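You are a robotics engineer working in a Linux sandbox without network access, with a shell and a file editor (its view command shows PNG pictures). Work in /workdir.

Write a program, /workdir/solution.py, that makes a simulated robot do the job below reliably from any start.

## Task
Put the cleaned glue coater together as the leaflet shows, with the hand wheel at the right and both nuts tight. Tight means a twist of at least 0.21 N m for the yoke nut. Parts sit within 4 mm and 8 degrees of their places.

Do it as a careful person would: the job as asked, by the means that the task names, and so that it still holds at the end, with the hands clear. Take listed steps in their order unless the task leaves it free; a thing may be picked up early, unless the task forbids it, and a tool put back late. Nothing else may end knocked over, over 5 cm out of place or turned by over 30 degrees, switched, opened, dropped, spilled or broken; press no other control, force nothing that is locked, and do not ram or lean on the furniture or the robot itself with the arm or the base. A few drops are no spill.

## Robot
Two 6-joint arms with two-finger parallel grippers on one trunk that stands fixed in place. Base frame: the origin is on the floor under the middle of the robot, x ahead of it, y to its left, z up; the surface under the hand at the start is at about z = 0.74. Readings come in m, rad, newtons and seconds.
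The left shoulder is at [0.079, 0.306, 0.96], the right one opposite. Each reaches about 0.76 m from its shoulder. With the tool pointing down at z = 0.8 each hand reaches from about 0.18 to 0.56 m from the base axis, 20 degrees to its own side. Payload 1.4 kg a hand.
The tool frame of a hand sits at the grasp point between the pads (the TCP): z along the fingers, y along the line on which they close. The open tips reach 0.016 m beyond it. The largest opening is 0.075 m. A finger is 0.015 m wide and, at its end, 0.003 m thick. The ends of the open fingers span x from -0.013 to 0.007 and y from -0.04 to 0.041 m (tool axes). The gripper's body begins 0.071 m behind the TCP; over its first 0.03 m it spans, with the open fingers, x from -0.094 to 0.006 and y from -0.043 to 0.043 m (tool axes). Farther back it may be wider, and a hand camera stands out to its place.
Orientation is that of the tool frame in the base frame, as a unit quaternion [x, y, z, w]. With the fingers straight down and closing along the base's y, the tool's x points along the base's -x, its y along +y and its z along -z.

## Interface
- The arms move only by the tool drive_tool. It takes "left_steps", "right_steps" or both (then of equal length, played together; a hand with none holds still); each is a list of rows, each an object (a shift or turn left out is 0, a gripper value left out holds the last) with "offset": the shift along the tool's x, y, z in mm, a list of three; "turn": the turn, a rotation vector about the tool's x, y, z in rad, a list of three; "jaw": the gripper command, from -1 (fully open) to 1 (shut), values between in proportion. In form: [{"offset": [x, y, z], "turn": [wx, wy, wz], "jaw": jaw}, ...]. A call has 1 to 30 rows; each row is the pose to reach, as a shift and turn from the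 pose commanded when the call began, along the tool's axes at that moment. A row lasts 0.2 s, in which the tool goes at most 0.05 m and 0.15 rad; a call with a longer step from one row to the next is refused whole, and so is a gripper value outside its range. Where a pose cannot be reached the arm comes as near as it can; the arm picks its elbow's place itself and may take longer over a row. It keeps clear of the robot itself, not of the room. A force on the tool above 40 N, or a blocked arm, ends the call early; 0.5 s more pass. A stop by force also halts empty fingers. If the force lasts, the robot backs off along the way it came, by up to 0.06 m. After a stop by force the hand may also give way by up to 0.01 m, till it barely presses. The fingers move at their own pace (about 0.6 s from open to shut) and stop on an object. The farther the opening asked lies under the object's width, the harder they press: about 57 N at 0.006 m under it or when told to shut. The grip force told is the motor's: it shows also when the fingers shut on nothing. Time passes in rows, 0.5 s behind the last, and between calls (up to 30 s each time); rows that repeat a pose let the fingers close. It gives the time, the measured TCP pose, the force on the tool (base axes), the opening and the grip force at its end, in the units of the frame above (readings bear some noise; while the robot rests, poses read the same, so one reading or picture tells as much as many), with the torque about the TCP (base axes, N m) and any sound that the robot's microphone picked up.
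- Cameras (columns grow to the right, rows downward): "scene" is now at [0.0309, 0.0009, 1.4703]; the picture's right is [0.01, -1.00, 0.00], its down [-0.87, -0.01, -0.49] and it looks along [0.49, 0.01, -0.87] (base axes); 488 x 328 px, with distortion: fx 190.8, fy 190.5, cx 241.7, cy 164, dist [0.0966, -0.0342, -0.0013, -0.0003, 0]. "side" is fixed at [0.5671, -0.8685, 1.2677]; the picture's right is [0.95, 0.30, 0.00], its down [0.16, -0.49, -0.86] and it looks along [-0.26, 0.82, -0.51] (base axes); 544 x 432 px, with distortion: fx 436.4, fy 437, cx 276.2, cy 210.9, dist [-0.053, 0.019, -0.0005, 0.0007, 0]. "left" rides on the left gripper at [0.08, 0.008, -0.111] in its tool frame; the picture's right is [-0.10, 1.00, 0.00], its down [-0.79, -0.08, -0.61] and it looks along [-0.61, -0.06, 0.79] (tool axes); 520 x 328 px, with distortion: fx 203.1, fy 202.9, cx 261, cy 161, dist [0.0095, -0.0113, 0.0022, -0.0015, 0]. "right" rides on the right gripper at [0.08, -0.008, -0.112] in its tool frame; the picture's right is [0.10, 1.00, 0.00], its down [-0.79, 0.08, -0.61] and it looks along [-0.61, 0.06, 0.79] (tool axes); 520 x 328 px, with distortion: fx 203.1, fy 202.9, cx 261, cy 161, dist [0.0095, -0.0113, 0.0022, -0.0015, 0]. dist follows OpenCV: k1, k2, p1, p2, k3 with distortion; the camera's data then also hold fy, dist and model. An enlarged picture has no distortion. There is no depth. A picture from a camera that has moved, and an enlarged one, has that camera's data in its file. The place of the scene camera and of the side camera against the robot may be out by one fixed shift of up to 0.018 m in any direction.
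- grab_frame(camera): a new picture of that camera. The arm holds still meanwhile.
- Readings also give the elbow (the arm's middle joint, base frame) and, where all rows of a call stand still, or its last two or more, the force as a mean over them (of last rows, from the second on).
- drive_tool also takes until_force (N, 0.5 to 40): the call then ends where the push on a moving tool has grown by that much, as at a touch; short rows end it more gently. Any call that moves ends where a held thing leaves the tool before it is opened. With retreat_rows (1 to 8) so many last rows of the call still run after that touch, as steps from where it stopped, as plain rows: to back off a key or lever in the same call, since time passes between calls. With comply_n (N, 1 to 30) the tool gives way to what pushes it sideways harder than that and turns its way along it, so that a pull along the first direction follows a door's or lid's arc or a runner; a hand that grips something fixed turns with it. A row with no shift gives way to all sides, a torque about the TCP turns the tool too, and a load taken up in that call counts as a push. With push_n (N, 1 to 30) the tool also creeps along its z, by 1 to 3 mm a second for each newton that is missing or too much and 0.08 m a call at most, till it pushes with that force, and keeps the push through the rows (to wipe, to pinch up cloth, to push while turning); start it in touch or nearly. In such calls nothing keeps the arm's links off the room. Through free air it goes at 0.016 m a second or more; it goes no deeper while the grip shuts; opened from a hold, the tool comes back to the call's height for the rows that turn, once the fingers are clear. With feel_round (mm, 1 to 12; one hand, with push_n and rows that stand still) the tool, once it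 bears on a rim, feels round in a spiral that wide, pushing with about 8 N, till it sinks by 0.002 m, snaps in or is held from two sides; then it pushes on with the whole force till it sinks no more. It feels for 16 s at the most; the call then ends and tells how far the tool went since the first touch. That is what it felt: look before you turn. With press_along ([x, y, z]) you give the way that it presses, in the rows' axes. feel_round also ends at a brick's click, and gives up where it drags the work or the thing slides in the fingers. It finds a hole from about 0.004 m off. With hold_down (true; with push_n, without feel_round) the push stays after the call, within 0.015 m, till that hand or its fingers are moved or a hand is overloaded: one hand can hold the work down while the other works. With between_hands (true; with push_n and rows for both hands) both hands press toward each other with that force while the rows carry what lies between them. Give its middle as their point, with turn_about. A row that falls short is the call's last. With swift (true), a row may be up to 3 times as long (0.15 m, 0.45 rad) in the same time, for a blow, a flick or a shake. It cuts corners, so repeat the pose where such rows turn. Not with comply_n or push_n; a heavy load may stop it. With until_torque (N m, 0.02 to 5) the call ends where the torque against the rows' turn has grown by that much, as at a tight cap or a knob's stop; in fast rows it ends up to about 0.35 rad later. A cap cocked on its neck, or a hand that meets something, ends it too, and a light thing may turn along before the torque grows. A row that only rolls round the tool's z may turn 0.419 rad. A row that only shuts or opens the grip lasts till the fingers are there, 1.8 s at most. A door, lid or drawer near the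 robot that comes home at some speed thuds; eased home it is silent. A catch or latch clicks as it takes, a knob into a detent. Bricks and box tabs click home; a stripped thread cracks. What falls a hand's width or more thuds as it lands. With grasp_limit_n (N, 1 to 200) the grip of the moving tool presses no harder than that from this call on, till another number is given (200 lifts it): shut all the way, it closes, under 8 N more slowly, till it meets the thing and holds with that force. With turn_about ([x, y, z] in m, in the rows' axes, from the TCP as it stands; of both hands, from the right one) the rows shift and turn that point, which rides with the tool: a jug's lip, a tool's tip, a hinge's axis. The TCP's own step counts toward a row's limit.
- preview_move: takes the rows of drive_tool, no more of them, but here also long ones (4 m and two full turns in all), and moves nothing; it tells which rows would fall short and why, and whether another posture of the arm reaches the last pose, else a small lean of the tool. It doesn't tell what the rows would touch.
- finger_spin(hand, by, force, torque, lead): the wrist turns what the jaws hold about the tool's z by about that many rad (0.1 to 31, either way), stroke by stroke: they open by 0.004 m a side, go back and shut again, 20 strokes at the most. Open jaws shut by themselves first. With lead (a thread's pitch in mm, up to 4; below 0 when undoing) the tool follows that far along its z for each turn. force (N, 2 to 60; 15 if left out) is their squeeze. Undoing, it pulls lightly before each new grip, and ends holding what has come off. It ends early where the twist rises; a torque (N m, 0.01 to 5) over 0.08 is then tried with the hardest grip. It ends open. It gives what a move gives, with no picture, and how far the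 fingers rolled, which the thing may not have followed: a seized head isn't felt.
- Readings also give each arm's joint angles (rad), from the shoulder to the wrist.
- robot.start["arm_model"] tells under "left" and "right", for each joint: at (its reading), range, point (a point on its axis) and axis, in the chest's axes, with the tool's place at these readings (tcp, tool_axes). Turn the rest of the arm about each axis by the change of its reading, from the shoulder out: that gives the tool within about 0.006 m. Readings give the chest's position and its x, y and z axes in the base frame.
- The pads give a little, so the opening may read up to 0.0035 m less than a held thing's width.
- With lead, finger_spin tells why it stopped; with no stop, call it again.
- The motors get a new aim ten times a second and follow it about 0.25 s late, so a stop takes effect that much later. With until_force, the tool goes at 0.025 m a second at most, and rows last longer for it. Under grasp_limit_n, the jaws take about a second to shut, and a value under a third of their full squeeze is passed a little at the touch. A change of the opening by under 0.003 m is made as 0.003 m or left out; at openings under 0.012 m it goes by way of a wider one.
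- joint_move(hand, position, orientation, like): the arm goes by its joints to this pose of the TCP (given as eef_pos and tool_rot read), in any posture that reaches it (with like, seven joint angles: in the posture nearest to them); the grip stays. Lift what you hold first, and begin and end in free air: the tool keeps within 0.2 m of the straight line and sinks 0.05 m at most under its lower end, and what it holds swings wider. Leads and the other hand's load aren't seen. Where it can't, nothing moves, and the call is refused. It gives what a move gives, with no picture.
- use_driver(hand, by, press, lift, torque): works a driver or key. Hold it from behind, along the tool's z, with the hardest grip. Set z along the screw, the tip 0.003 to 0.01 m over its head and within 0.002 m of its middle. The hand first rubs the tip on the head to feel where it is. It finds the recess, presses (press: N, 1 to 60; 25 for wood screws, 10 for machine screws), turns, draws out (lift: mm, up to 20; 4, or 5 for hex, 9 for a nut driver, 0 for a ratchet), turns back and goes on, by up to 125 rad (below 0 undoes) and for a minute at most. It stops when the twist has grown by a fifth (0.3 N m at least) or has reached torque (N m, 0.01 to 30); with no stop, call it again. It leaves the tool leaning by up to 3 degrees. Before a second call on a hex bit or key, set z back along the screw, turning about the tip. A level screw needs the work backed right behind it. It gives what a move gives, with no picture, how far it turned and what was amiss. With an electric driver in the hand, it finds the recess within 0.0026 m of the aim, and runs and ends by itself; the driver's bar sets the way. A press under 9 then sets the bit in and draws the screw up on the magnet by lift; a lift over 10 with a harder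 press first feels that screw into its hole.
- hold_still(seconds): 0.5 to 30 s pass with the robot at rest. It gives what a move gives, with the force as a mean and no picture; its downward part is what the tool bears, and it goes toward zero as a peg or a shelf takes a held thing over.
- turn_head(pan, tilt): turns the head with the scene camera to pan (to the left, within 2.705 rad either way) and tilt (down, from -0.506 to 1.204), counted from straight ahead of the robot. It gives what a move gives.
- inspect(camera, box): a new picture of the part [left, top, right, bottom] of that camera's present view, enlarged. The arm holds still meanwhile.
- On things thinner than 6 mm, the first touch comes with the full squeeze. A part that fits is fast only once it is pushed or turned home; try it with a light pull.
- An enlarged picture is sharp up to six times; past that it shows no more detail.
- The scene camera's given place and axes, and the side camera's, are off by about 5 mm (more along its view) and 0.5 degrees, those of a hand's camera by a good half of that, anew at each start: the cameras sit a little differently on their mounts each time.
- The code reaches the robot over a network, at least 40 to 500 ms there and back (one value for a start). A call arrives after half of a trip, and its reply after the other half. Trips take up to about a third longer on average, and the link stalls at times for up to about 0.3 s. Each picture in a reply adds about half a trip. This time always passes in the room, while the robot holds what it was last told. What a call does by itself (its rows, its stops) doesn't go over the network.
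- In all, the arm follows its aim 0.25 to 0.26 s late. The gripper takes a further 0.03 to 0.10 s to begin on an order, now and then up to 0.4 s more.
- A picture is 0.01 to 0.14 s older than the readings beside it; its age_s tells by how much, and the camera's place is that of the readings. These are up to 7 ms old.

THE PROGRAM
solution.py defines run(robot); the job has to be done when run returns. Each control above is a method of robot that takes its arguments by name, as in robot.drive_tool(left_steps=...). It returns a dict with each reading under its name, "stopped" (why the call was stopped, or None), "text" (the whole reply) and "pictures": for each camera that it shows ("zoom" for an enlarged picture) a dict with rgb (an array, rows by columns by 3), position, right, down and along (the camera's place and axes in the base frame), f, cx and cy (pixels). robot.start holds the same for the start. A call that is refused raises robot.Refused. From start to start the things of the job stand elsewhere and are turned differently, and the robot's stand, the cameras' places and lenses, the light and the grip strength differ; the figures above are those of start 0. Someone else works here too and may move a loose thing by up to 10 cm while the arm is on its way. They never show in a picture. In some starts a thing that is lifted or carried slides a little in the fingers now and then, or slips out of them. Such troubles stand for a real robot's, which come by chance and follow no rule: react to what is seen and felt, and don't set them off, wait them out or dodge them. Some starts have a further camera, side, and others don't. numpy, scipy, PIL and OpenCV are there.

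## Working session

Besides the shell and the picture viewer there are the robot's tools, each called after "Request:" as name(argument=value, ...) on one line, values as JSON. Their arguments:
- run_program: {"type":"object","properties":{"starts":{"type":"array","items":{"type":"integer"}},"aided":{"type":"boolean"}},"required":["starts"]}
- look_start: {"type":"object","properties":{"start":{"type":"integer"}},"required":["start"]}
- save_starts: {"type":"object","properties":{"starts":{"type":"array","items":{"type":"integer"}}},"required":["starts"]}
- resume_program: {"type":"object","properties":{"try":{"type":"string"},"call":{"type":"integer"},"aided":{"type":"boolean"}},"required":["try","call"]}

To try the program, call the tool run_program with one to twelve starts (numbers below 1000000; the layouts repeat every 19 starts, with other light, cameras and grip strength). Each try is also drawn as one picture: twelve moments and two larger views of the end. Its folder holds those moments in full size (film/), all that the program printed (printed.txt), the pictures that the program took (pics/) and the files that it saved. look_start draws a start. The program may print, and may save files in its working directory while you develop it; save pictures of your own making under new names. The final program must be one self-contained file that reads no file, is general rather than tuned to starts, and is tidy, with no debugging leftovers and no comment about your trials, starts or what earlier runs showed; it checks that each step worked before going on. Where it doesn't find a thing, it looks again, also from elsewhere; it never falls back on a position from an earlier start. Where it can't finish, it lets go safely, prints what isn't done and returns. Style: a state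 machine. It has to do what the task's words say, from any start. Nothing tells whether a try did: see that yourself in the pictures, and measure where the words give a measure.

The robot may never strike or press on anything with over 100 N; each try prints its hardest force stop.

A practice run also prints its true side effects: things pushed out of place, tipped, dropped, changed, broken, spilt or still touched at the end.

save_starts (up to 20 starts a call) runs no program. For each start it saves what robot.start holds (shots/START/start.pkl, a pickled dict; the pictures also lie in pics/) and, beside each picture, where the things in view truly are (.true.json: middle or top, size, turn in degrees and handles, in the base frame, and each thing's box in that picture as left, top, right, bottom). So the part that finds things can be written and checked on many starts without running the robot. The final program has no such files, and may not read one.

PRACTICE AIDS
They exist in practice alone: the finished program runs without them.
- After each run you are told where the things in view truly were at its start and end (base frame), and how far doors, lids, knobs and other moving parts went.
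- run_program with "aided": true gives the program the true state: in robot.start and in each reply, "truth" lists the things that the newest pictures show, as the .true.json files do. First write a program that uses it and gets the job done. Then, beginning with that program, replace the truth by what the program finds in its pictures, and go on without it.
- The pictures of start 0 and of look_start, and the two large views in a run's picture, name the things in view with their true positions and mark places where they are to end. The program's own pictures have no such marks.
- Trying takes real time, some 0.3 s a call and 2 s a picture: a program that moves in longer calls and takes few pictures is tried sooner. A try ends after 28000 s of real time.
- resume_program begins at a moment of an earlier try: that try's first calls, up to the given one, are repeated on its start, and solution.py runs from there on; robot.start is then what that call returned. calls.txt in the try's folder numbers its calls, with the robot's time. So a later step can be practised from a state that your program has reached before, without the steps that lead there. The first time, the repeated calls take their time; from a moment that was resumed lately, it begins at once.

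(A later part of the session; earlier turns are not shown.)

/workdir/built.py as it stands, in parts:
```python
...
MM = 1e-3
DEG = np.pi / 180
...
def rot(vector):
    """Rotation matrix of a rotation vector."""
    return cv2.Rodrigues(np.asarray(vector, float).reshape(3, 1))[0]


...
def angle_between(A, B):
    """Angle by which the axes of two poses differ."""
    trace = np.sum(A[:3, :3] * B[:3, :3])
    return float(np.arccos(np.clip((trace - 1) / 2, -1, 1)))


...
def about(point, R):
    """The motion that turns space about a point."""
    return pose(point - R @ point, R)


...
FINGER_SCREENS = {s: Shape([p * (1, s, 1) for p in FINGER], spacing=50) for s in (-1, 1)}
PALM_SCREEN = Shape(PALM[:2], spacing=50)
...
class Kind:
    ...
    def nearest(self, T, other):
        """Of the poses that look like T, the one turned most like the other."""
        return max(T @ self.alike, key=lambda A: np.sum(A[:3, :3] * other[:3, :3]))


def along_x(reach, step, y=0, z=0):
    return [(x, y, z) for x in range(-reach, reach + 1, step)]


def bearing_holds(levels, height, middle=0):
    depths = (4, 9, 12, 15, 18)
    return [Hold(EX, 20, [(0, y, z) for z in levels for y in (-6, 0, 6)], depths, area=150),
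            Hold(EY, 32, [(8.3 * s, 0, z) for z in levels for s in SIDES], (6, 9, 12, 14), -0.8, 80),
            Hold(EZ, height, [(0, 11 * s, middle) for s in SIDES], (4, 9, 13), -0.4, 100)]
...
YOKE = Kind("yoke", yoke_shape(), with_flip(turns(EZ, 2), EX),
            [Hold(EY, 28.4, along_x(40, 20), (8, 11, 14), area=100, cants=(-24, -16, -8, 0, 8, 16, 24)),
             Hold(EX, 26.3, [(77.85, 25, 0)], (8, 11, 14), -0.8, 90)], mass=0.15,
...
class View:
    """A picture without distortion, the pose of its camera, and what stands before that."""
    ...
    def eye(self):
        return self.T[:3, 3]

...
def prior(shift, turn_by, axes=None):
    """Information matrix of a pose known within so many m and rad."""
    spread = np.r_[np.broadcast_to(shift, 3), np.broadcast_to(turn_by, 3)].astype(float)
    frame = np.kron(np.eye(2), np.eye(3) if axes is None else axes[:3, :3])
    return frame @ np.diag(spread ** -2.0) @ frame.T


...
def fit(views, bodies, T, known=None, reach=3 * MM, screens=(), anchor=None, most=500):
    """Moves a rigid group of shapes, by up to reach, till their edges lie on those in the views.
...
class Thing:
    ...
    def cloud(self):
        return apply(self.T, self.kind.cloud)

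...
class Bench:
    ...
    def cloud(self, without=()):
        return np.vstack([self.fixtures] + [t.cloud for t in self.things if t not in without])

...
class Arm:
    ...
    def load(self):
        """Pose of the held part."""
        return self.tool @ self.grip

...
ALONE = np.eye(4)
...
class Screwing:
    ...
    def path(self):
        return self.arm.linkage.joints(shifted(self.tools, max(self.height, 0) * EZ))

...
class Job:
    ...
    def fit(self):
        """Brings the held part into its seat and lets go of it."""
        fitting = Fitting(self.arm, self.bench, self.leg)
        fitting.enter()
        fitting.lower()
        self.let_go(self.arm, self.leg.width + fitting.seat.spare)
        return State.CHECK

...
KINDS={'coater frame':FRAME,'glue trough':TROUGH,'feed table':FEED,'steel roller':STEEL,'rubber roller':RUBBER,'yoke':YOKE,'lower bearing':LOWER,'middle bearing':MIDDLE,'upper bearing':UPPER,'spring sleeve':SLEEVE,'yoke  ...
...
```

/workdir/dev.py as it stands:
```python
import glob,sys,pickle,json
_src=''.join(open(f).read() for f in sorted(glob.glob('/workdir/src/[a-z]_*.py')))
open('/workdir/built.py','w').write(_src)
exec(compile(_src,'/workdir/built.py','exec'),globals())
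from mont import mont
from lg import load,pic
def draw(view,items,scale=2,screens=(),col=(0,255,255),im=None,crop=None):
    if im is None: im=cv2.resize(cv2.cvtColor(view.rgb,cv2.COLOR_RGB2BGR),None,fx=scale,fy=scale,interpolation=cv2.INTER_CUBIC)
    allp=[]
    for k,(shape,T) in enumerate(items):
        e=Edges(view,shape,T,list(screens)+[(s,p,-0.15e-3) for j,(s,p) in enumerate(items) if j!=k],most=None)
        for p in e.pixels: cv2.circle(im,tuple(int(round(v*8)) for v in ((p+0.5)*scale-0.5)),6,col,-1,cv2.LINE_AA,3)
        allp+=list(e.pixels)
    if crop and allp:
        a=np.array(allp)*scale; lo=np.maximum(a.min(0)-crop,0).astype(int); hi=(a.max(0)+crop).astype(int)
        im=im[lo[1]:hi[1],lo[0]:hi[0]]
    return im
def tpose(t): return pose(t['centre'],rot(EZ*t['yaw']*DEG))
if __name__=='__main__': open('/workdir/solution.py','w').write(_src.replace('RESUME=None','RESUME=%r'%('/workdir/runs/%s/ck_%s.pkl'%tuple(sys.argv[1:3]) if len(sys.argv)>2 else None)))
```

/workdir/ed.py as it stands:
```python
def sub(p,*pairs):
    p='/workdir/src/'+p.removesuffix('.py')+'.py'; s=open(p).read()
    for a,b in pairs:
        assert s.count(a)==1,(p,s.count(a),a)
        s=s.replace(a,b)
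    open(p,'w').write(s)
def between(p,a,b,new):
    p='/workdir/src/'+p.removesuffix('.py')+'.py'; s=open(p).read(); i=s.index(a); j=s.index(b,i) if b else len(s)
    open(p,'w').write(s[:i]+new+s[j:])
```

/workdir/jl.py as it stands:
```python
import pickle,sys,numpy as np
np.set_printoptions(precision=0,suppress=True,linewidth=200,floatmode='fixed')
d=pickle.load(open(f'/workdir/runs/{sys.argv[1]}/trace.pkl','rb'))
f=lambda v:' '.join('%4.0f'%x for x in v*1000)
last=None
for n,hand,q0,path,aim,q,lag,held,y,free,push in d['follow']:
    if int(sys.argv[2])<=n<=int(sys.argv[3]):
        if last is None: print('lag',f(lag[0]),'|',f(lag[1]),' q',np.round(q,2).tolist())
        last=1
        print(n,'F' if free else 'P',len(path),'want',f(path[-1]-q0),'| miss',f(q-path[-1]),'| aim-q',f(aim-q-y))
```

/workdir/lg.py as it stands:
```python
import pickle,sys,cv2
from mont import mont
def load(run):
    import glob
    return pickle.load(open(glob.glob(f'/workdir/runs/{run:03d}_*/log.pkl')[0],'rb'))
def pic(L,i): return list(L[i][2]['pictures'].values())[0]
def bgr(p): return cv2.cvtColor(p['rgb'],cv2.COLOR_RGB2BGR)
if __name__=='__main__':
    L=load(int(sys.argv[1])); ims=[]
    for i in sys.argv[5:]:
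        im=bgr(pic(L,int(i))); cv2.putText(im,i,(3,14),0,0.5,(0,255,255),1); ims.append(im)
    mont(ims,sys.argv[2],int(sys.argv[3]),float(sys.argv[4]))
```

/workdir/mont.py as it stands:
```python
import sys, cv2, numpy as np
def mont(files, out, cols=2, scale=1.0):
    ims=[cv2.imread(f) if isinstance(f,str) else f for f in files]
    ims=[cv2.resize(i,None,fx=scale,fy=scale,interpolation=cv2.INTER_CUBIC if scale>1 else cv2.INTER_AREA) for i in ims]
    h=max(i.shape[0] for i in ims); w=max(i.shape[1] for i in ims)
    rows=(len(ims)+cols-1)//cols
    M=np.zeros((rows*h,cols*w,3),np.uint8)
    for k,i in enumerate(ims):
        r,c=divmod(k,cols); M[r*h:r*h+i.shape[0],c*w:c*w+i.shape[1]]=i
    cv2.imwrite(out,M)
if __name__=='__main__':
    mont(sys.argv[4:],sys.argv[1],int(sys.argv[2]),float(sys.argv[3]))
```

```bash
cd /workdir; for r in 4 11 18 21 27; do awk '/PLAN/{name=$3} /peck|catch/{p=$0} /depth/{if(name=="sleeve"||name=="nut"||name=="yoke")print name, p, "->", $0}' runs/025_start$r/notes.txt | sed 's/  */ /g; s/\[ /[/g; s/\([0-9]\.[0-9]\)[0-9]*/\1/g' | cut -c1-150; done; python3 jl.py 029_start21 161 190
```

```text
sleeve 493 catch [2.5 0. ] [0. 12.] [-0.6 -0.8 -10.9] -> 496 depth [0.0 -1.7 -9.0] [-0.7 -0.6 -0.1]
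sleeve 526 peck [0. 0.] [1.3 1.0 1.3] [-0.3 -0.3 -9.4 ] -> 529 depth [-0.2 -0.5 -8.3] [0.2 -0.1 -0.2]
yoke 561 peck [0. 0.] [0.0 -0.1 3.0] [-0.4 0.4 -8.6] -> 564 depth [-0.0 -0.7 -7.9] [-0.1 0.3 -0.1]
nut 679 catch [-2. -2.] [8. -8.] [-2.2 2.2 -10.2] -> 682 depth [-0.5 0.5 -10.2] [-0.3 0.1 -0.9]
nut 809 peck [0. 0.] [-0.7 0.8 1.7] [-0.9 -1.9 -4.0] -> 812 depth [1.2 -0.5 -0.6] [1. -0.6 0.2]
nut 818 peck [-0.2 -0.2] [-0.4 -1.0 4.5] [0.5 -2.1 -5.7] -> 821 depth [2.6 -0.5 -2.2] [0.5 -1. 0.3]
nut 829 peck [0.0 0.6] [0.9 1.0 4.2] [0.3 -0.6 -4.0 ] -> 832 depth [3.9 1.1 0.1] [1.1 -1.3 0.5]
nut 838 peck [0.6 -0.8] [1.8 -0.6 3.3] [1.4 -1.7 -3.7] -> 841 depth [2.8 0.6 -0.1] [1.2 -0.2 0.2]
nut 848 peck [-1.3 0.2] [-1.6 -0.2 3.8] [0.2 -0.9 -4.0] -> 851 depth [2.9 0.7 0.1] [1.3 -0.9 0.3]
nut 854 peck [1.1 0.7] [1.4 1.2 2.9] [2.2 -0.9 -3.5] -> 857 depth [5.4 0.7 0.0] [0.1 -1.2 0.6]
nut 865 catch [2. 2.] [-8. 8.] [0.6 -2.5 -14.0] -> 868 depth [2.1 -0.9 -9.3] [-0.4 -0.2 -0.7]
sleeve 574 catch [-2.5 -0. ] [0. 0.] [-0.9 1.0 -3.1] -> 577 depth [0.2 0.8 -1.2] [0.4 0.3 -0.3]
sleeve 591 peck [-0.3 -1.3] [0.1 -1.6 4.1] [0.1 -1. -2.7] -> 594 depth [2.6 -0.2 -1.3] [0. -0.1 0.1]
sleeve 604 peck [1.3 -0.4] [1.5 -0.2 4.2] [0.5 -1.7 -2.8] -> 607 depth [3.1 -0.3 -0.9] [0. 0. -0.2]
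sleeve 627 peck [0.4 -1.3] [1.1 -1.0 3.9] [-0.0 -0.6 -2.7] -> 630 depth [2.6 0.2 -1.3] [-0. -0.1 0.1]
sleeve 637 peck [-1.2 0.7] [-0.9 1.1 3.2] [-0.9 0.7 -2.5] -> 640 depth [1.2 1.5 -1.2] [0. -0.1 0.2]
sleeve 660 peck [-0.1 1.3] [-0.0 0.8 3.4] [0.6 0.6 -2.5] -> 663 depth [1.6 0.3 -1.5] [-0.1 -0.3 -0.1]
sleeve 673 peck [-1.3 -0.0] [-1.3 0.3 2.7] [-0.6 -0.4 -2.9] -> 676 depth [1.2 0.3 -1.4] [-0.3 -0.2 0.1]
sleeve 684 peck [0.9 0.9] [0.8 0.4 4.0] [1.8 -0.1 -2.6] -> 687 depth [2.6 -0.1 -1.4] [-0.1 -0.1 0.1]
sleeve 700 peck [-0.8 1.0] [-0.2 1.3 3.4] [0.0 -0.0 -2.7] -> 703 depth [1.5 0.4 -1.1] [-0.2 -0.2 0. ]
sleeve 718 peck [0.3 1.3] [-0.0 1.0 3.2] [0.0 0.9 -2.7] -> 721 depth [1.4 0.5 -1.3] [-0.1 -0.1 -0.3]
sleeve 796 catch [-2.5 -0. ] [0. 0.] [-0.7 -1.0 -10.2] -> 799 depth [0.8 -0.6 -9.1] [-0.1 0.3 -0. ]
sleeve 837 peck [-0.2 -0.2] [-0.7 0.0 2.8] [0.0 -0.6 -2.6] -> 840 depth [-2.5 -0.4 -0.1 ] [0. 0.1 0.1]
sleeve 848 peck [0.0 0.6] [0.7 0.6 3.9] [2.0 1.8 -3.2] -> 851 depth [-0.6 0.6 -0.0] [0.4 -0.3 -0. ]
sleeve 857 peck [0.6 -0.8] [2.0 -0.4 6.1] [1.3 -0.7 -2.5] -> 860 depth [-1.4 -0.3 -0.0 ] [0.9 -0. -0.2]
sleeve 961 peck [0.9 0.9] [1.7 1.2 4.6] [1.2 1.2 -2.7] -> 964 depth [-1.9 1.1 0.4] [0.5 0.1 0. ]
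sleeve 972 catch [2.5 0. ] [0. 3.] [3.4 -0.4 -10.4] -> 975 depth [-0.5 1.2 -8.3] [0.4 -0.2 -0. ]
yoke 1008 peck [0. 0.] [-0.2 0.5 3.8] [-0.6 0.7 -9.9] -> 1011 depth [0.0 0.6 -9.0] [0.4 -0.4 0.1]
nut 1045 peck [0. 0.] [0.1 -0.6 3.1] [-0.4 -0.1 -9.0] -> 1048 depth [-0.0 -0.3 -9.4] [-0.2 0.4 -0.6]
nut 1194 peck [-0.2 -0.2] [0.1 -0.5 2.9] [0.1 -0.6 -6.8] -> 1197 depth [-0.0 -0.0 -5.8] [0.2 0. 0.3]
sleeve 858 peck [0. 0.] [-0.6 0.7 5.1] [-0.3 0.5 -8.4] -> 861 depth [-1.1 0.6 -8.0] [0.3 -1.5 -0. ]
sleeve 1098 peck [0. 0.] [0.3 0.2 4.0] [1.6 0.5 -6.8] -> 1101 depth [0.3 1.5 -7.7] [-0.1 0.2 -0.2]
sleeve 592 peck [-0.2 -0.2] [0.0 1.3 5.8] [-0.2 0.8 -7.8] -> 595 depth [-0.5 1.3 -8.7] [0.1 -0.4 0.1]
sleeve 525 peck [0. 0.] [0.8 0.9 4.9] [0.3 -1.5 -6.4] -> 528 depth [-0.0 -0.6 -5.7] [0.3 -0.1 0.1]
sleeve 562 peck [0. 0.] [-0.0 -0.8 4.4] [-0.4 -0.0 -8.3] -> 565 depth [0.6 -0.6 -8.6] [0.1 -0.3 0.4]
yoke 611 peck [0.6 -0.8] [0.4 -1.2 3.3] [0.0 0.7 -5.3 ] -> 614 depth [-0.9 0.4 -2.8] [-0.5 -1.1 -0.1]
yoke 624 catch [1.5 1.5] [0. 0.] [0.6 2.0 -15.1] -> 627 depth [-0.4 -0.3 -15.3 ] [0.1 0.6 -0.1]
nut 661 peck [0. 0.] [-0.2 0.0 3.5] [-0.7 -5.0 -2.6] -> 664 depth [-0.4 -5.0 1.1 ] [1. -1.2 -0.1]
nut 794 catch [2. -2.] [8. 8.] [-2.6 1.4 -8.7 ] -> 797 depth [-0.6 3.6 -8.7] [-0.6 -0. -0.5]
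nut 944 peck [-1.3 0.2] [-1.0 -0.1 3.4] [-2.6 -3.3 -2.7] -> 947 depth [-0.3 -4.0 0.2] [0.4 -1.2 0.1]
nut 951 peck [1.1 0.7] [1.1 0.9 3.7 ] [0.3 -1.8 -3.4] -> 954 depth [0.9 -2.5 0.2 ] [0.5 -1.5 -0.6]
nut 964 catch [2. 2.] [-8. 8.] [0.7 0.4 -11.2] -> 967 depth [0.0 0.3 -10.0] [0.1 0.2 1.5]
lag   -8  -27  -10  -10  -16  -13 |    6   16   11    6   15   10  q [0.91, 0.53, 1.55, 1.08, 1.89, -1.68]
161 F 4 want   -1   15    7  -10    1    4 | miss    1   -1    7   -2   -1    1 | aim-q   -2   17    4   -8    1    9
162 F 1 want   -1    1   -7    2    1   -1 | miss    1   -1   -0   -2   -1    1 | aim-q   -2   -4  -12    1    1   -3
163 F 1 want   -1    1    0    2    1   -1 | miss    1   -1   -0   -2   -1    1 | aim-q   -2   -4   -2    1    1   -3
164 F 1 want   -1    1    0    2    1   -1 | miss    1   -1   -0   -2   -1    1 | aim-q   -2   -4   -2    1    1   -3
165 P 22 want   -1    7   12  -16    1   -1 | miss    1    0   -2   -0   -1    1 | aim-q   -2   26   16   -8  -20   -3
166 P 3 want    0   -6  -23   32    2    0 | miss   -0   -4    7   -3   -2   -0 | aim-q   -1  -23  -18    9    1   -1
167 F 2 want   -1   -3   19  -19    1  -10 | miss    1    1   -9    3   -1    0 | aim-q   -2  -28   17  -12    1  -13
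168 F 1 want   -1   -1    9   -3    1   -0 | miss    1    1   -0   -2   -1    0 | aim-q   -2   -7   13   -9    1   -2
169 F 1 want   -1   -1    0    2    1   -0 | miss    1    1   -0   -2   -1    0 | aim-q   -2   -7    2   -0    1   -2
170 F 1 want   -1   -1    0    2    1   -0 | miss    1    1   -0   -2   -1    0 | aim-q   -2   -7    2   -0    1   -2
171 P 21 want   -1    4   12  -16    1    0 | miss    1   -2    4   -3   -1   -0 | aim-q   -2   29   15   -6  -20   -2
172 P 3 want    0   -4  -29   38    2   10 | miss   -1    1    5   -0   -2   -4 | aim-q   -0  -28  -15    6    1   14
173 F 2 want   -3   11   -8   -5    2   13 | miss    1   -3    6   -5   -0   -2 | aim-q  -10   19  -16   -5   -0   12
174 F 1 want   -1    3   -6    5    0    2 | miss    1    4   -4   -2   -0   -3 | aim-q   -3   13   -9    9   -0    1
175 F 1 want   -1   -4    4    2    0    3 | miss    1    4   -2   -0   -0    3 | aim-q   -3  -31   14    8   -0    8
176 F 1 want   -1   -4    2    0    0   -3 | miss    1    4   -1   -0   -0   -1 | aim-q   -3  -33   15    1   -0  -12
177 P 20 want   -1    2   13  -17    0    1 | miss    1   -3    5   -4   -0   -1 | aim-q   -3    6   15   -3  -21   -0
178 P 3 want   -1  -13  -15   25   -0  -12 | miss    1   -3   -1    4    0    1 | aim-q   -2  -28  -10    4   -1  -13
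179 F 3 want   -3    9    5  -19   -1  -13 | miss   -2   -1   -1    6    1   -1 | aim-q   -7   17   14  -12   -1  -11
180 F 1 want    2    1    1   -6   -1    1 | miss   -2   -2   -1    4    1   -1 | aim-q    8   -5    3  -13   -1    1
181 F 1 want    2    2    1   -4   -1    1 | miss   -2   -2   -1   -3    1   -1 | aim-q    8   -5    3   -8   -1    1
182 F 1 want    2    2    1    3   -1    1 | miss   -2   -2   -1   -3    1   -1 | aim-q    8   -5    3   11   -1    1
183 P 23 want    3    7   13  -14   -0    2 | miss    1   -0    3   -2    4   -1 | aim-q    4   27   17   -6  -26    0
184 P 3 want   -2   -6  -28   37   -4   10 | miss   -5    4   -9    7   -9    1 | aim-q   -4  -35   -1    2   -7   11
185 F 3 want   13   -1   18  -16    9   10 | miss   -3    1   -9    5   -3    3 | aim-q    9   -8   23  -15   18    8
186 F 1 want    3   -1    9   -5    3   -3 | miss   -0    1   -2    0    0    3 | aim-q    8   -8   20  -13   16  -16
187 P 22 want    1    5   14  -18    0   -3 | miss   -1    9   11   -5   -0   -6 | aim-q    1   18   15   -7  -20   -9
188 P 3 want   -0   -0    0   -0   -0   -0 | miss    0   -0    1   -1    0    1 | aim-q   -0   -7    5   -1    0   -3
189 P 6 want   -1  -32  -12   27   -0    1 | miss    1    4   -2    7    0   -1 | aim-q   -1  -34   -6    0    0   -1
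```

```bash
cd /workdir; python3 - <<'E'
import re,glob,numpy as np
num=lambda l:[float(x) for x in re.findall(r'-?\d+\.\d*(?:e-?\d+)?',l)]
for f in sorted(glob.glob('/workdir/runs/028_*/notes.txt')):
    out={}
    for l in open(f):
        w=l.split()
        if len(w)<2: continue
        if w[1]=='PLAN': kind=w[2]
        if w[1]=='stir': A=[]
        if w[1]=='at': A.append(num(l))
        if w[1]=='RESULT' and len(A)==5:
            A=np.array(A[1:4 if w[5]=='True' else 5]); r=np.sqrt(A[:,2:4].var(0).sum()/A[:,:2].var(0).sum())
            out.setdefault((kind,w[4]),[]).append(r)
    print(f[14:25],{k:round(float(np.mean(v)),2) for k,v in sorted(out.items())})
E
```

```text
028_start10 {('nut', '1.2'): 0.84, ('nut', '2.0'): 0.69, ('sleeve', '1.2'): 0.6, ('sleeve', '2.0'): 0.25, ('yoke', '1.2'): 0.97, ('yoke', '2.0'): 0.99}
028_start11 {('nut', '2.0'): 0.61, ('sleeve', '1.2'): 0.47, ('sleeve', '2.0'): 0.19, ('yoke', '1.2'): 0.34}
028_start18 {('nut', '1.2'): 0.83, ('nut', '2.0'): 0.81, ('sleeve', '1.2'): 0.39, ('sleeve', '2.0'): 0.25, ('yoke', '1.2'): 0.96, ('yoke', '2.0'): 0.93}
028_start21 {('sleeve', '1.2'): 0.27, ('sleeve', '2.0'): 0.16, ('yoke', '1.2'): 0.83}
028_start27 {('nut', '1.2'): 0.84, ('nut', '2.0'): 0.6, ('sleeve', '1.2'): 0.83, ('sleeve', '2.0'): 0.34, ('yoke', '1.2'): 0.88, ('yoke', '2.0'): 0.92}
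028_start3/ {('sleeve', '1.2'): 0.57, ('sleeve', '2.0'): 0.49}
028_start4/ {('nut', '1.2'): 0.82, ('nut', '2.0'): 0.79, ('sleeve', '1.2'): 0.43, ('sleeve', '2.0'): 0.25, ('yoke', '1.2'): 0.58}
028_start6/ {('nut', '1.2'): 0.62, ('nut', '2.0'): 0.75, ('sleeve', '1.2'): 0.49, ('sleeve', '2.0'): 0.29, ('yoke', '1.2'): 0.93, ('yoke', '2.0'): 0.93}
```

```bash
cd /workdir; for r in 21 6; do grep -B4 -A7 STOPPED runs/029_start$r/notes.txt | cut -c1-150; done; python3 - <<'E'
import pickle
for r in (21,6):
    d=pickle.load(open(f'/workdir/runs/029_start{r}/trace.pkl','rb'))['trace']
    for i,(n,kw,rep) in enumerate(d):
        if rep.get('stopped'):
            h='left' if 'left_steps' in kw else 'right'
            print(r,i+1,[(j+1,d[j][0][:4],d[j][2].get(h+'_finger_gap'),d[j][2].get(h+'_grasp_force')) for j in range(i-3,i+5)]); print([l for l in rep['text'].split('\n') if 'sound' in l or 'thud' in l])
E
```

```text
460   peck [-1.69   3.669] [-1.267  2.145  3.839] [-0.582  2.674 -1.497]
463   peck [ 1.134 -1.743] [ 1.067 -1.459  2.92 ] [ 2.28  -1.718 -1.937]
464 RESULT sleeve 2.5 2.2 False 16
467 grip 0.79 381.98 [-0.1 -0.   0.1 -0.  -0.   0. ]
469 STOPPED stopped in row 14 (right hand): the held thing left the tool; the commanded pose is now the measured one
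469 TROUBLE the right arm was stopped: stopped in row 14 (right hand): the held thing left the tool; the commanded pose is now the measured one
471 TROUBLE the sleeve has slipped
482 PLAN nut 1 right -2.29 35.23
484 take nut 0.83 [-1.4 -2.   2.1  2.6 -4.4  9.6]
488   settled [ 4.9 -1.4  6.  -0.2 -0.8 -0. ]
489   gap 27.2 29.4
491 grip 0.52 506.45 [ 0.3  0.2 -0.1  0.3 -2.8  0.1]
--
888 take yoke 0.95 [ 1.2  1.6  0.1 -0.2  1.  -0.2]
892   settled [-2.9  1.4 -3.4  0.1  0.5  0. ]
893   gap 27.4 28.4
895 grip 0.93 666.09 [-2.4 -0.  -0.   0.2 -0.  -0.1]
896 STOPPED stopped in row 8 (left hand): the held thing left the tool; the commanded pose is now the measured one
896 TROUBLE the left arm was stopped: stopped in row 8 (left hand): the held thing left the tool; the commanded pose is now the measured one
898 TROUBLE the yoke has slipped
427   peck [0. 0.] [0.047 0.024 4.25 ] [-0.475 -1.276 -9.017]
427 IN [-0.256  1.214  8.783]
429 RESULT nut 2.5 2.2 True 1
432 grip 0.93 489.91 [ 0.2 -0.   0.1  0.3  1.8 -0.2]
433 STOPPED stopped in row 7 (right hand): the held thing left the tool; the commanded pose is now the measured one
433 TEXT heard: thud
433 TROUBLE the right arm was stopped: stopped in row 7 (right hand): the held thing left the tool; the commanded pose is now the measured one
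435 TROUBLE the nut has slipped
474 PLAN yoke 1 left -3.96 24.98
476 take yoke 0.91 [-1.3 -0.5 -0.8 -0.6  0.3 -0.7]
480   settled [ 0.9  0.4  1.5  0.1 -0.2 -0.1]
481   gap 25.4 26.3
21 469 [(466, 'driv', 0.0132, 60.4), (467, 'insp', None, None), (468, 'driv', 0.0132, 60.3), (469, 'driv', 0.0, 43.8), (470, 'join', 0.0, 44.0), (471, 'driv', 0.0, 44.4), (472, 'driv', 0.0, 43.6), (473, 'driv', 0.0, 43.7)]
[]
21 896 [(893, 'driv', 0.0274, 59.9), (894, 'driv', 0.0274, 60.4), (895, 'insp', None, None), (896, 'driv', 0.0, 46.0), (897, 'join', 0.0, 46.1), (898, 'driv', 0.0, 45.9), (899, 'driv', 0.0, 46.0), (900, 'driv', 0.0, 45.7)]
[]
6 433 [(430, 'driv', 0.0281, 59.9), (431, 'driv', 0.0281, 60.3), (432, 'insp', None, None), (433, 'driv', 0.0, 45.6), (434, 'join', 0.0, 45.9), (435, 'driv', 0.0, 46.0), (436, 'driv', 0.0, 46.1), (437, 'driv', 0.0, 46.9)]
['heard: thud']
```

```bash
cd /workdir; cat refit.py | head -30; cat > /tmp/e4.py <<'E'
import sys; sys.path.insert(0,'/workdir')
from ed import *
sub('b_parts',
('''        return max(T @ self.alike, key=lambda A: np.sum(A[:3, :3] * other[:3, :3]))
''','''        return max(T @ self.alike, key=lambda A: np.sum(A[:3, :3] * other[:3, :3]))

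    def twins(self, T):
        """The poses, turned over from T, that fill about the same room and yet differ."""
        poses = [T]
        for axis in np.eye(3):
            flipped = T @ about(self.cloud.mean(0), rot(np.pi * axis))
            if all(angle_between(self.nearest(flipped, other), other) > 1 for other in poses):
                poses.append(flipped)
        return poses[1:]
'''),
('(8, 11, 14), area=100','(8, 11, 14, 15.2), area=100'))
E
python3 /tmp/e4.py; cat > twin.py <<'E'
from dev import *
import re
SC={'f1':FINGER_SCREENS[1],'f-1':FINGER_SCREENS[-1],'palm':PALM_SCREEN,**{n:k.shape for n,k in KINDS.items()}}
for run in sys.argv[1:]:
    d=pickle.load(open(f'runs/{run}/trace.pkl','rb')); out=[]
    for l in open(f'runs/{run}/notes.txt'):
        m=re.match(r'(\d+) take (\D+) ([\d.]+)',l)
        if not m or m[2]=='frame' or float(m[3])<0.3: continue
        name=[n for n,k in KINDS.items() if k.name==m[2]][0]; kind=KINDS[name]
        fs=[f for f in d['fits'] if f[0]==int(m[1]) and f[2][0][0]==name]
        if not fs or not kind.twins(np.eye(4)): continue
        f=max(fs,key=lambda f:f[6]); j=d['jpg'][f[1][0]]
        v=View({'rgb':cv2.imdecode(j[1],1),'f':j[2],'cx':j[3][0],'cy':j[3][1]},j[4],[(SC[s],p,w) for s,p,w in j[5]])
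        scr=[(SC[s],p,w) for s,p,w in f[7]]; known=prior(4*MM,3*DEG)
        a=fit([v],[(kind.shape,ALONE)],f[4],known,4*MM,scr)
        b=max((fit([v],[(kind.shape,ALONE)],T,known,6*MM,scr) for T in kind.twins(a.T)),key=lambda f:f.score)
        out.append('%s@%s %.2f/%.2f %+.2f'%(m[2][:5],m[1],a.share,b.share,(b.score-a.score)/a.expected))
    print(run,' | '.join(out))
E
OMP_NUM_THREADS=1 python3 twin.py 025_start18 025_start4 025_start11 025_start21 025_start27
```

```text
from view import *
def samples(runs,name,minshare=0.55,maxn=30):
    out=[]
    for r in runs:
        D=loadrun(r); best={}
        for F in D['fits']:
            if F[2][0][0]==name and F[5]>minshare and (F[0] not in best or F[6]>best[F[0]][6]): best[F[0]]=F
        for F in best.values(): out.append((D,F))
    out=out[::max(1,len(out)//maxn)]
    return [([getview(D,k) for k in F[1]],F[4],[(SH[a],p,w) for a,p,w in F[7] if a]) for D,F in out]
def adjust(build,P,S,free,iters=4,shift=0):
    P=dict(P); Ts=[s[1]@pose((0,0,shift)) for s in S]
    for it in range(iters):
        sh=build(P); H=np.zeros((len(free),)*2); g=np.zeros(len(free)); alts=[]
        for k in free:
            a=build({**P,k:P[k]+0.03}); i=cKDTree(np.c_[a.points,np.abs(a.tangents)*5e-3]).query(np.c_[sh.points,np.abs(sh.tangents)*5e-3])[1]
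            dv=a.points[i]-sh.points; dv-=sh.tangents*np.sum(dv*sh.tangents,1)[:,None]; dv[np.linalg.norm(dv,axis=1)>1e-4]=0; alts.append(dv/0.03)
        shares=[]
        for n,(views,_,sc) in enumerate(S):
            f=fit(views,[(sh,ALONE)],Ts[n],prior(0.02,0.2),1e-3,sc,most=1000); Ts[n]=f.T; shares.append(f.share); A=[];w=[];o=[]
            for v in views:
                e=Edges(v,sh,f.T,sc,None)
                if not len(e): continue
                reach=max(3,(2.5e-3 if it<2 else 0.8e-3)*v.f/e.depth.mean()); off,firm=e.search(v,reach); J=e.slopes(v,f.T[:3,3])
                A.append(np.c_[J,np.array([np.sum(J[:,:3]*(d[e.index]@f.T[:3,:3].T),1) for d in alts]).T]); o.append(off); w.append(firm*e.weight/12/(1+(off/(reach/2.5))**2)**2)
            A=np.vstack(A);w=np.concatenate(w);o=np.concatenate(o); M=A.T@(A*w[:,None]); b=A.T@(w*o); K=np.linalg.inv(M[:6,:6]+prior(0.02,0.2))
            H+=M[6:,6:]-M[6:,:6]@K@M[:6,6:]; g+=b[6:]-M[6:,:6]@K@b[:6]
        st=np.linalg.solve(H+np.eye(len(free))*2,g)
        for k,s in zip(free,st): P[k]+=s
        print(it,len(S),'share %.3f'%np.mean(shares),{k:round(float(P[k]),2) for k in free} if it>=iters-2 else '')
025_start18 feed @70 0.84/0.39 -0.48 | troug@112 0.75/0.67 -0.21 | lower@158 0.69/0.74 -0.04 | lower@192 0.61/0.68 +0.17 | lower@207 0.66/0.60 -0.10 | lower@209 0.65/0.57 -0.11 | lower@268 0.57/0.91 +0.20 | lower@414 0.57/0.93 +0.21 | lower@455 0.77/0.51 -0.24 | lower@468 0.69/0.78 +0.02 | steel@545 0.65/0.22 -0.41 | upper@690 0.75/0.55 -0.19 | upper@729 0.77/0.55 -0.21 | upper@763 0.75/0.54 -0.20
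025_start4 troug@90 0.71/0.81 -0.08 | lower@123 0.74/0.78 -0.07 | lower@164 0.84/0.77 -0.14 | steel@212 0.64/0.25 -0.37 | upper@353 0.74/0.55 -0.18 | upper@398 0.77/0.52 -0.24 | upper@412 0.78/0.54 -0.23 | nut@579 0.66/0.49 -0.15 | nut@790 0.60/0.42 -0.18 | feed @995 0.86/0.33 -0.57
025_start11 troug@101 0.66/0.74 -0.08 | lower@135 0.80/0.78 -0.11 | lower@170 0.84/0.78 -0.16 | lower@187 0.79/0.72 -0.15 | steel@225 0.49/0.16 -0.29 | upper@389 0.75/0.56 -0.16 | upper@426 0.72/0.54 -0.16 | upper@468 0.69/0.45 -0.23 | upper@486 0.71/0.52 -0.18 | nut@1027 0.81/0.53 -0.24 | nut@1172 0.69/0.47 -0.22 | feed @1325 0.82/0.30 -0.60
025_start21 troug@94 0.73/0.80 -0.12 | lower@130 0.84/0.79 -0.15 | lower@184 0.83/0.73 -0.06 | lower@220 0.82/0.66 -0.15 | lower@237 0.81/0.66 -0.19 | lower@253 0.85/0.78 -0.18 | steel@285 0.70/0.23 -0.45 | upper@494 0.79/0.59 -0.18 | upper@534 0.77/0.50 -0.26
025_start27 troug@93 0.60/0.77 -0.00 | lower@132 0.78/0.77 -0.11 | lower@197 0.84/0.76 -0.16 | steel@231 0.59/0.21 -0.37 | upper@428 0.76/0.58 -0.17 | upper@467 0.45/0.45 -0.00 | upper@470 0.70/0.51 -0.18 | upper@472 0.75/0.53 -0.20 | nut@643 0.67/0.45 -0.22 | nut@898 0.63/0.43 -0.20
```

```bash
cd /workdir; sed -e "s/m=re.match.*/if 'PLAN' in l: nm=re.match(r'\\\\d+ PLAN (\\\\D+) ',l)[1]\n        if 'STATE' in l: st=l.split()[-1]; first=True\n        m=re.match(r'(\\\\d+) (grip) ([\\\\d.]+)',l)\n        if m and (st!='FIT' or not first): continue\n        if m: first=False; m=(0,m[1],nm,m[3])/" -e "s/or float(m\[3\])<0.3/or m[2] not in('lower bearing','trough','nut')/" -e "s/known=prior(4\*MM,3\*DEG)/known=prior(2*MM,2*DEG)/" twin.py > twin2.py; OMP_NUM_THREADS=1 python3 twin2.py 025_start18 025_start4 025_start11 025_start21 025_start27
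```

```text
025_start18 troug@121 0.72/0.76 -0.14 | lower@167 0.79/0.69 -0.18 | lower@218 0.77/0.72 -0.14 | lower@274 0.47/0.78 +0.18 | lower@423 0.47/0.77 +0.18 | lower@475 0.63/0.65 +0.02
025_start4 troug@97 0.72/0.84 -0.12 | lower@131 0.82/0.80 -0.14 | lower@171 0.82/0.77 -0.16 | nut@588 0.48/0.25 -0.26 | nut@800 0.48/0.35 -0.11
025_start11 troug@109 0.62/0.78 -0.04 | lower@144 0.77/0.70 -0.16 | lower@196 0.83/0.75 -0.18 | nut@1037 0.83/0.48 -0.34 | nut@1179 0.58/0.25 -0.38
025_start21 troug@103 0.72/0.77 -0.14 | lower@140 0.82/0.79 -0.14 | lower@260 0.81/0.80 -0.13
025_start27 troug@102 0.59/0.71 -0.03 | lower@138 0.69/0.72 -0.07 | lower@203 0.77/0.76 -0.11 | nut@653 0.57/0.24 -0.37 | nut@907 0.60/0.33 -0.29
```

```bash
cd /workdir; cat view.py | head -30; python3 view.py 025_start18 4 0.8 192 207 209 218 241 274 2>&1 | tail -3
```

```text
from dev import *
def loadrun(name): return pickle.load(open(glob.glob(f'/workdir/runs/{name}/trace.pkl')[0],'rb'))
SH={**{n:k.shape for n,k in KINDS.items()},'f1':FINGER_SCREENS[1],'f-1':FINGER_SCREENS[-1],'palm':PALM_SCREEN}
def getview(D,key):
    n,jpg,f,c,T,*sc=D['jpg'][key]; return View(dict(rgb=cv2.imdecode(jpg,1),f=f,cx=c[0],cy=c[1]),T,[(SH[a],p,w) for a,p,w in (sc[0] if sc else [])])
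def shown(D,n,scale=1.0,plain=False):
    out={}; best={}
    for F in D['fits']:
        if F[0]==n:
            for key in F[1]:
                k=(key,F[2][0][0])
                if k not in best or F[6]>best[k][6]: best[k]=F
    for (key,name),F in best.items():
        v=getview(D,key)
        out[key]=draw(v,[] if plain else [(SH[nm],F[4]@p) for nm,p in F[2] if nm],scale,[(SH[a],p,w) for a,p,w in F[7] if a],im=out.get(key),col=(0,255,255) if key not in out else (255,0,255))
        cv2.putText(out[key],str(n),(3,14),0,0.5,(0,255,255),1)
    return list(out.values())
if __name__=='__main__':
    D=loadrun(sys.argv[1]); ims=[]
    for n in sys.argv[4:]: ims+=shown(D,abs(int(n)),float(sys.argv[3]),int(n)<0)
    mont(ims,'v/a.png',int(sys.argv[2]),1.0)
```

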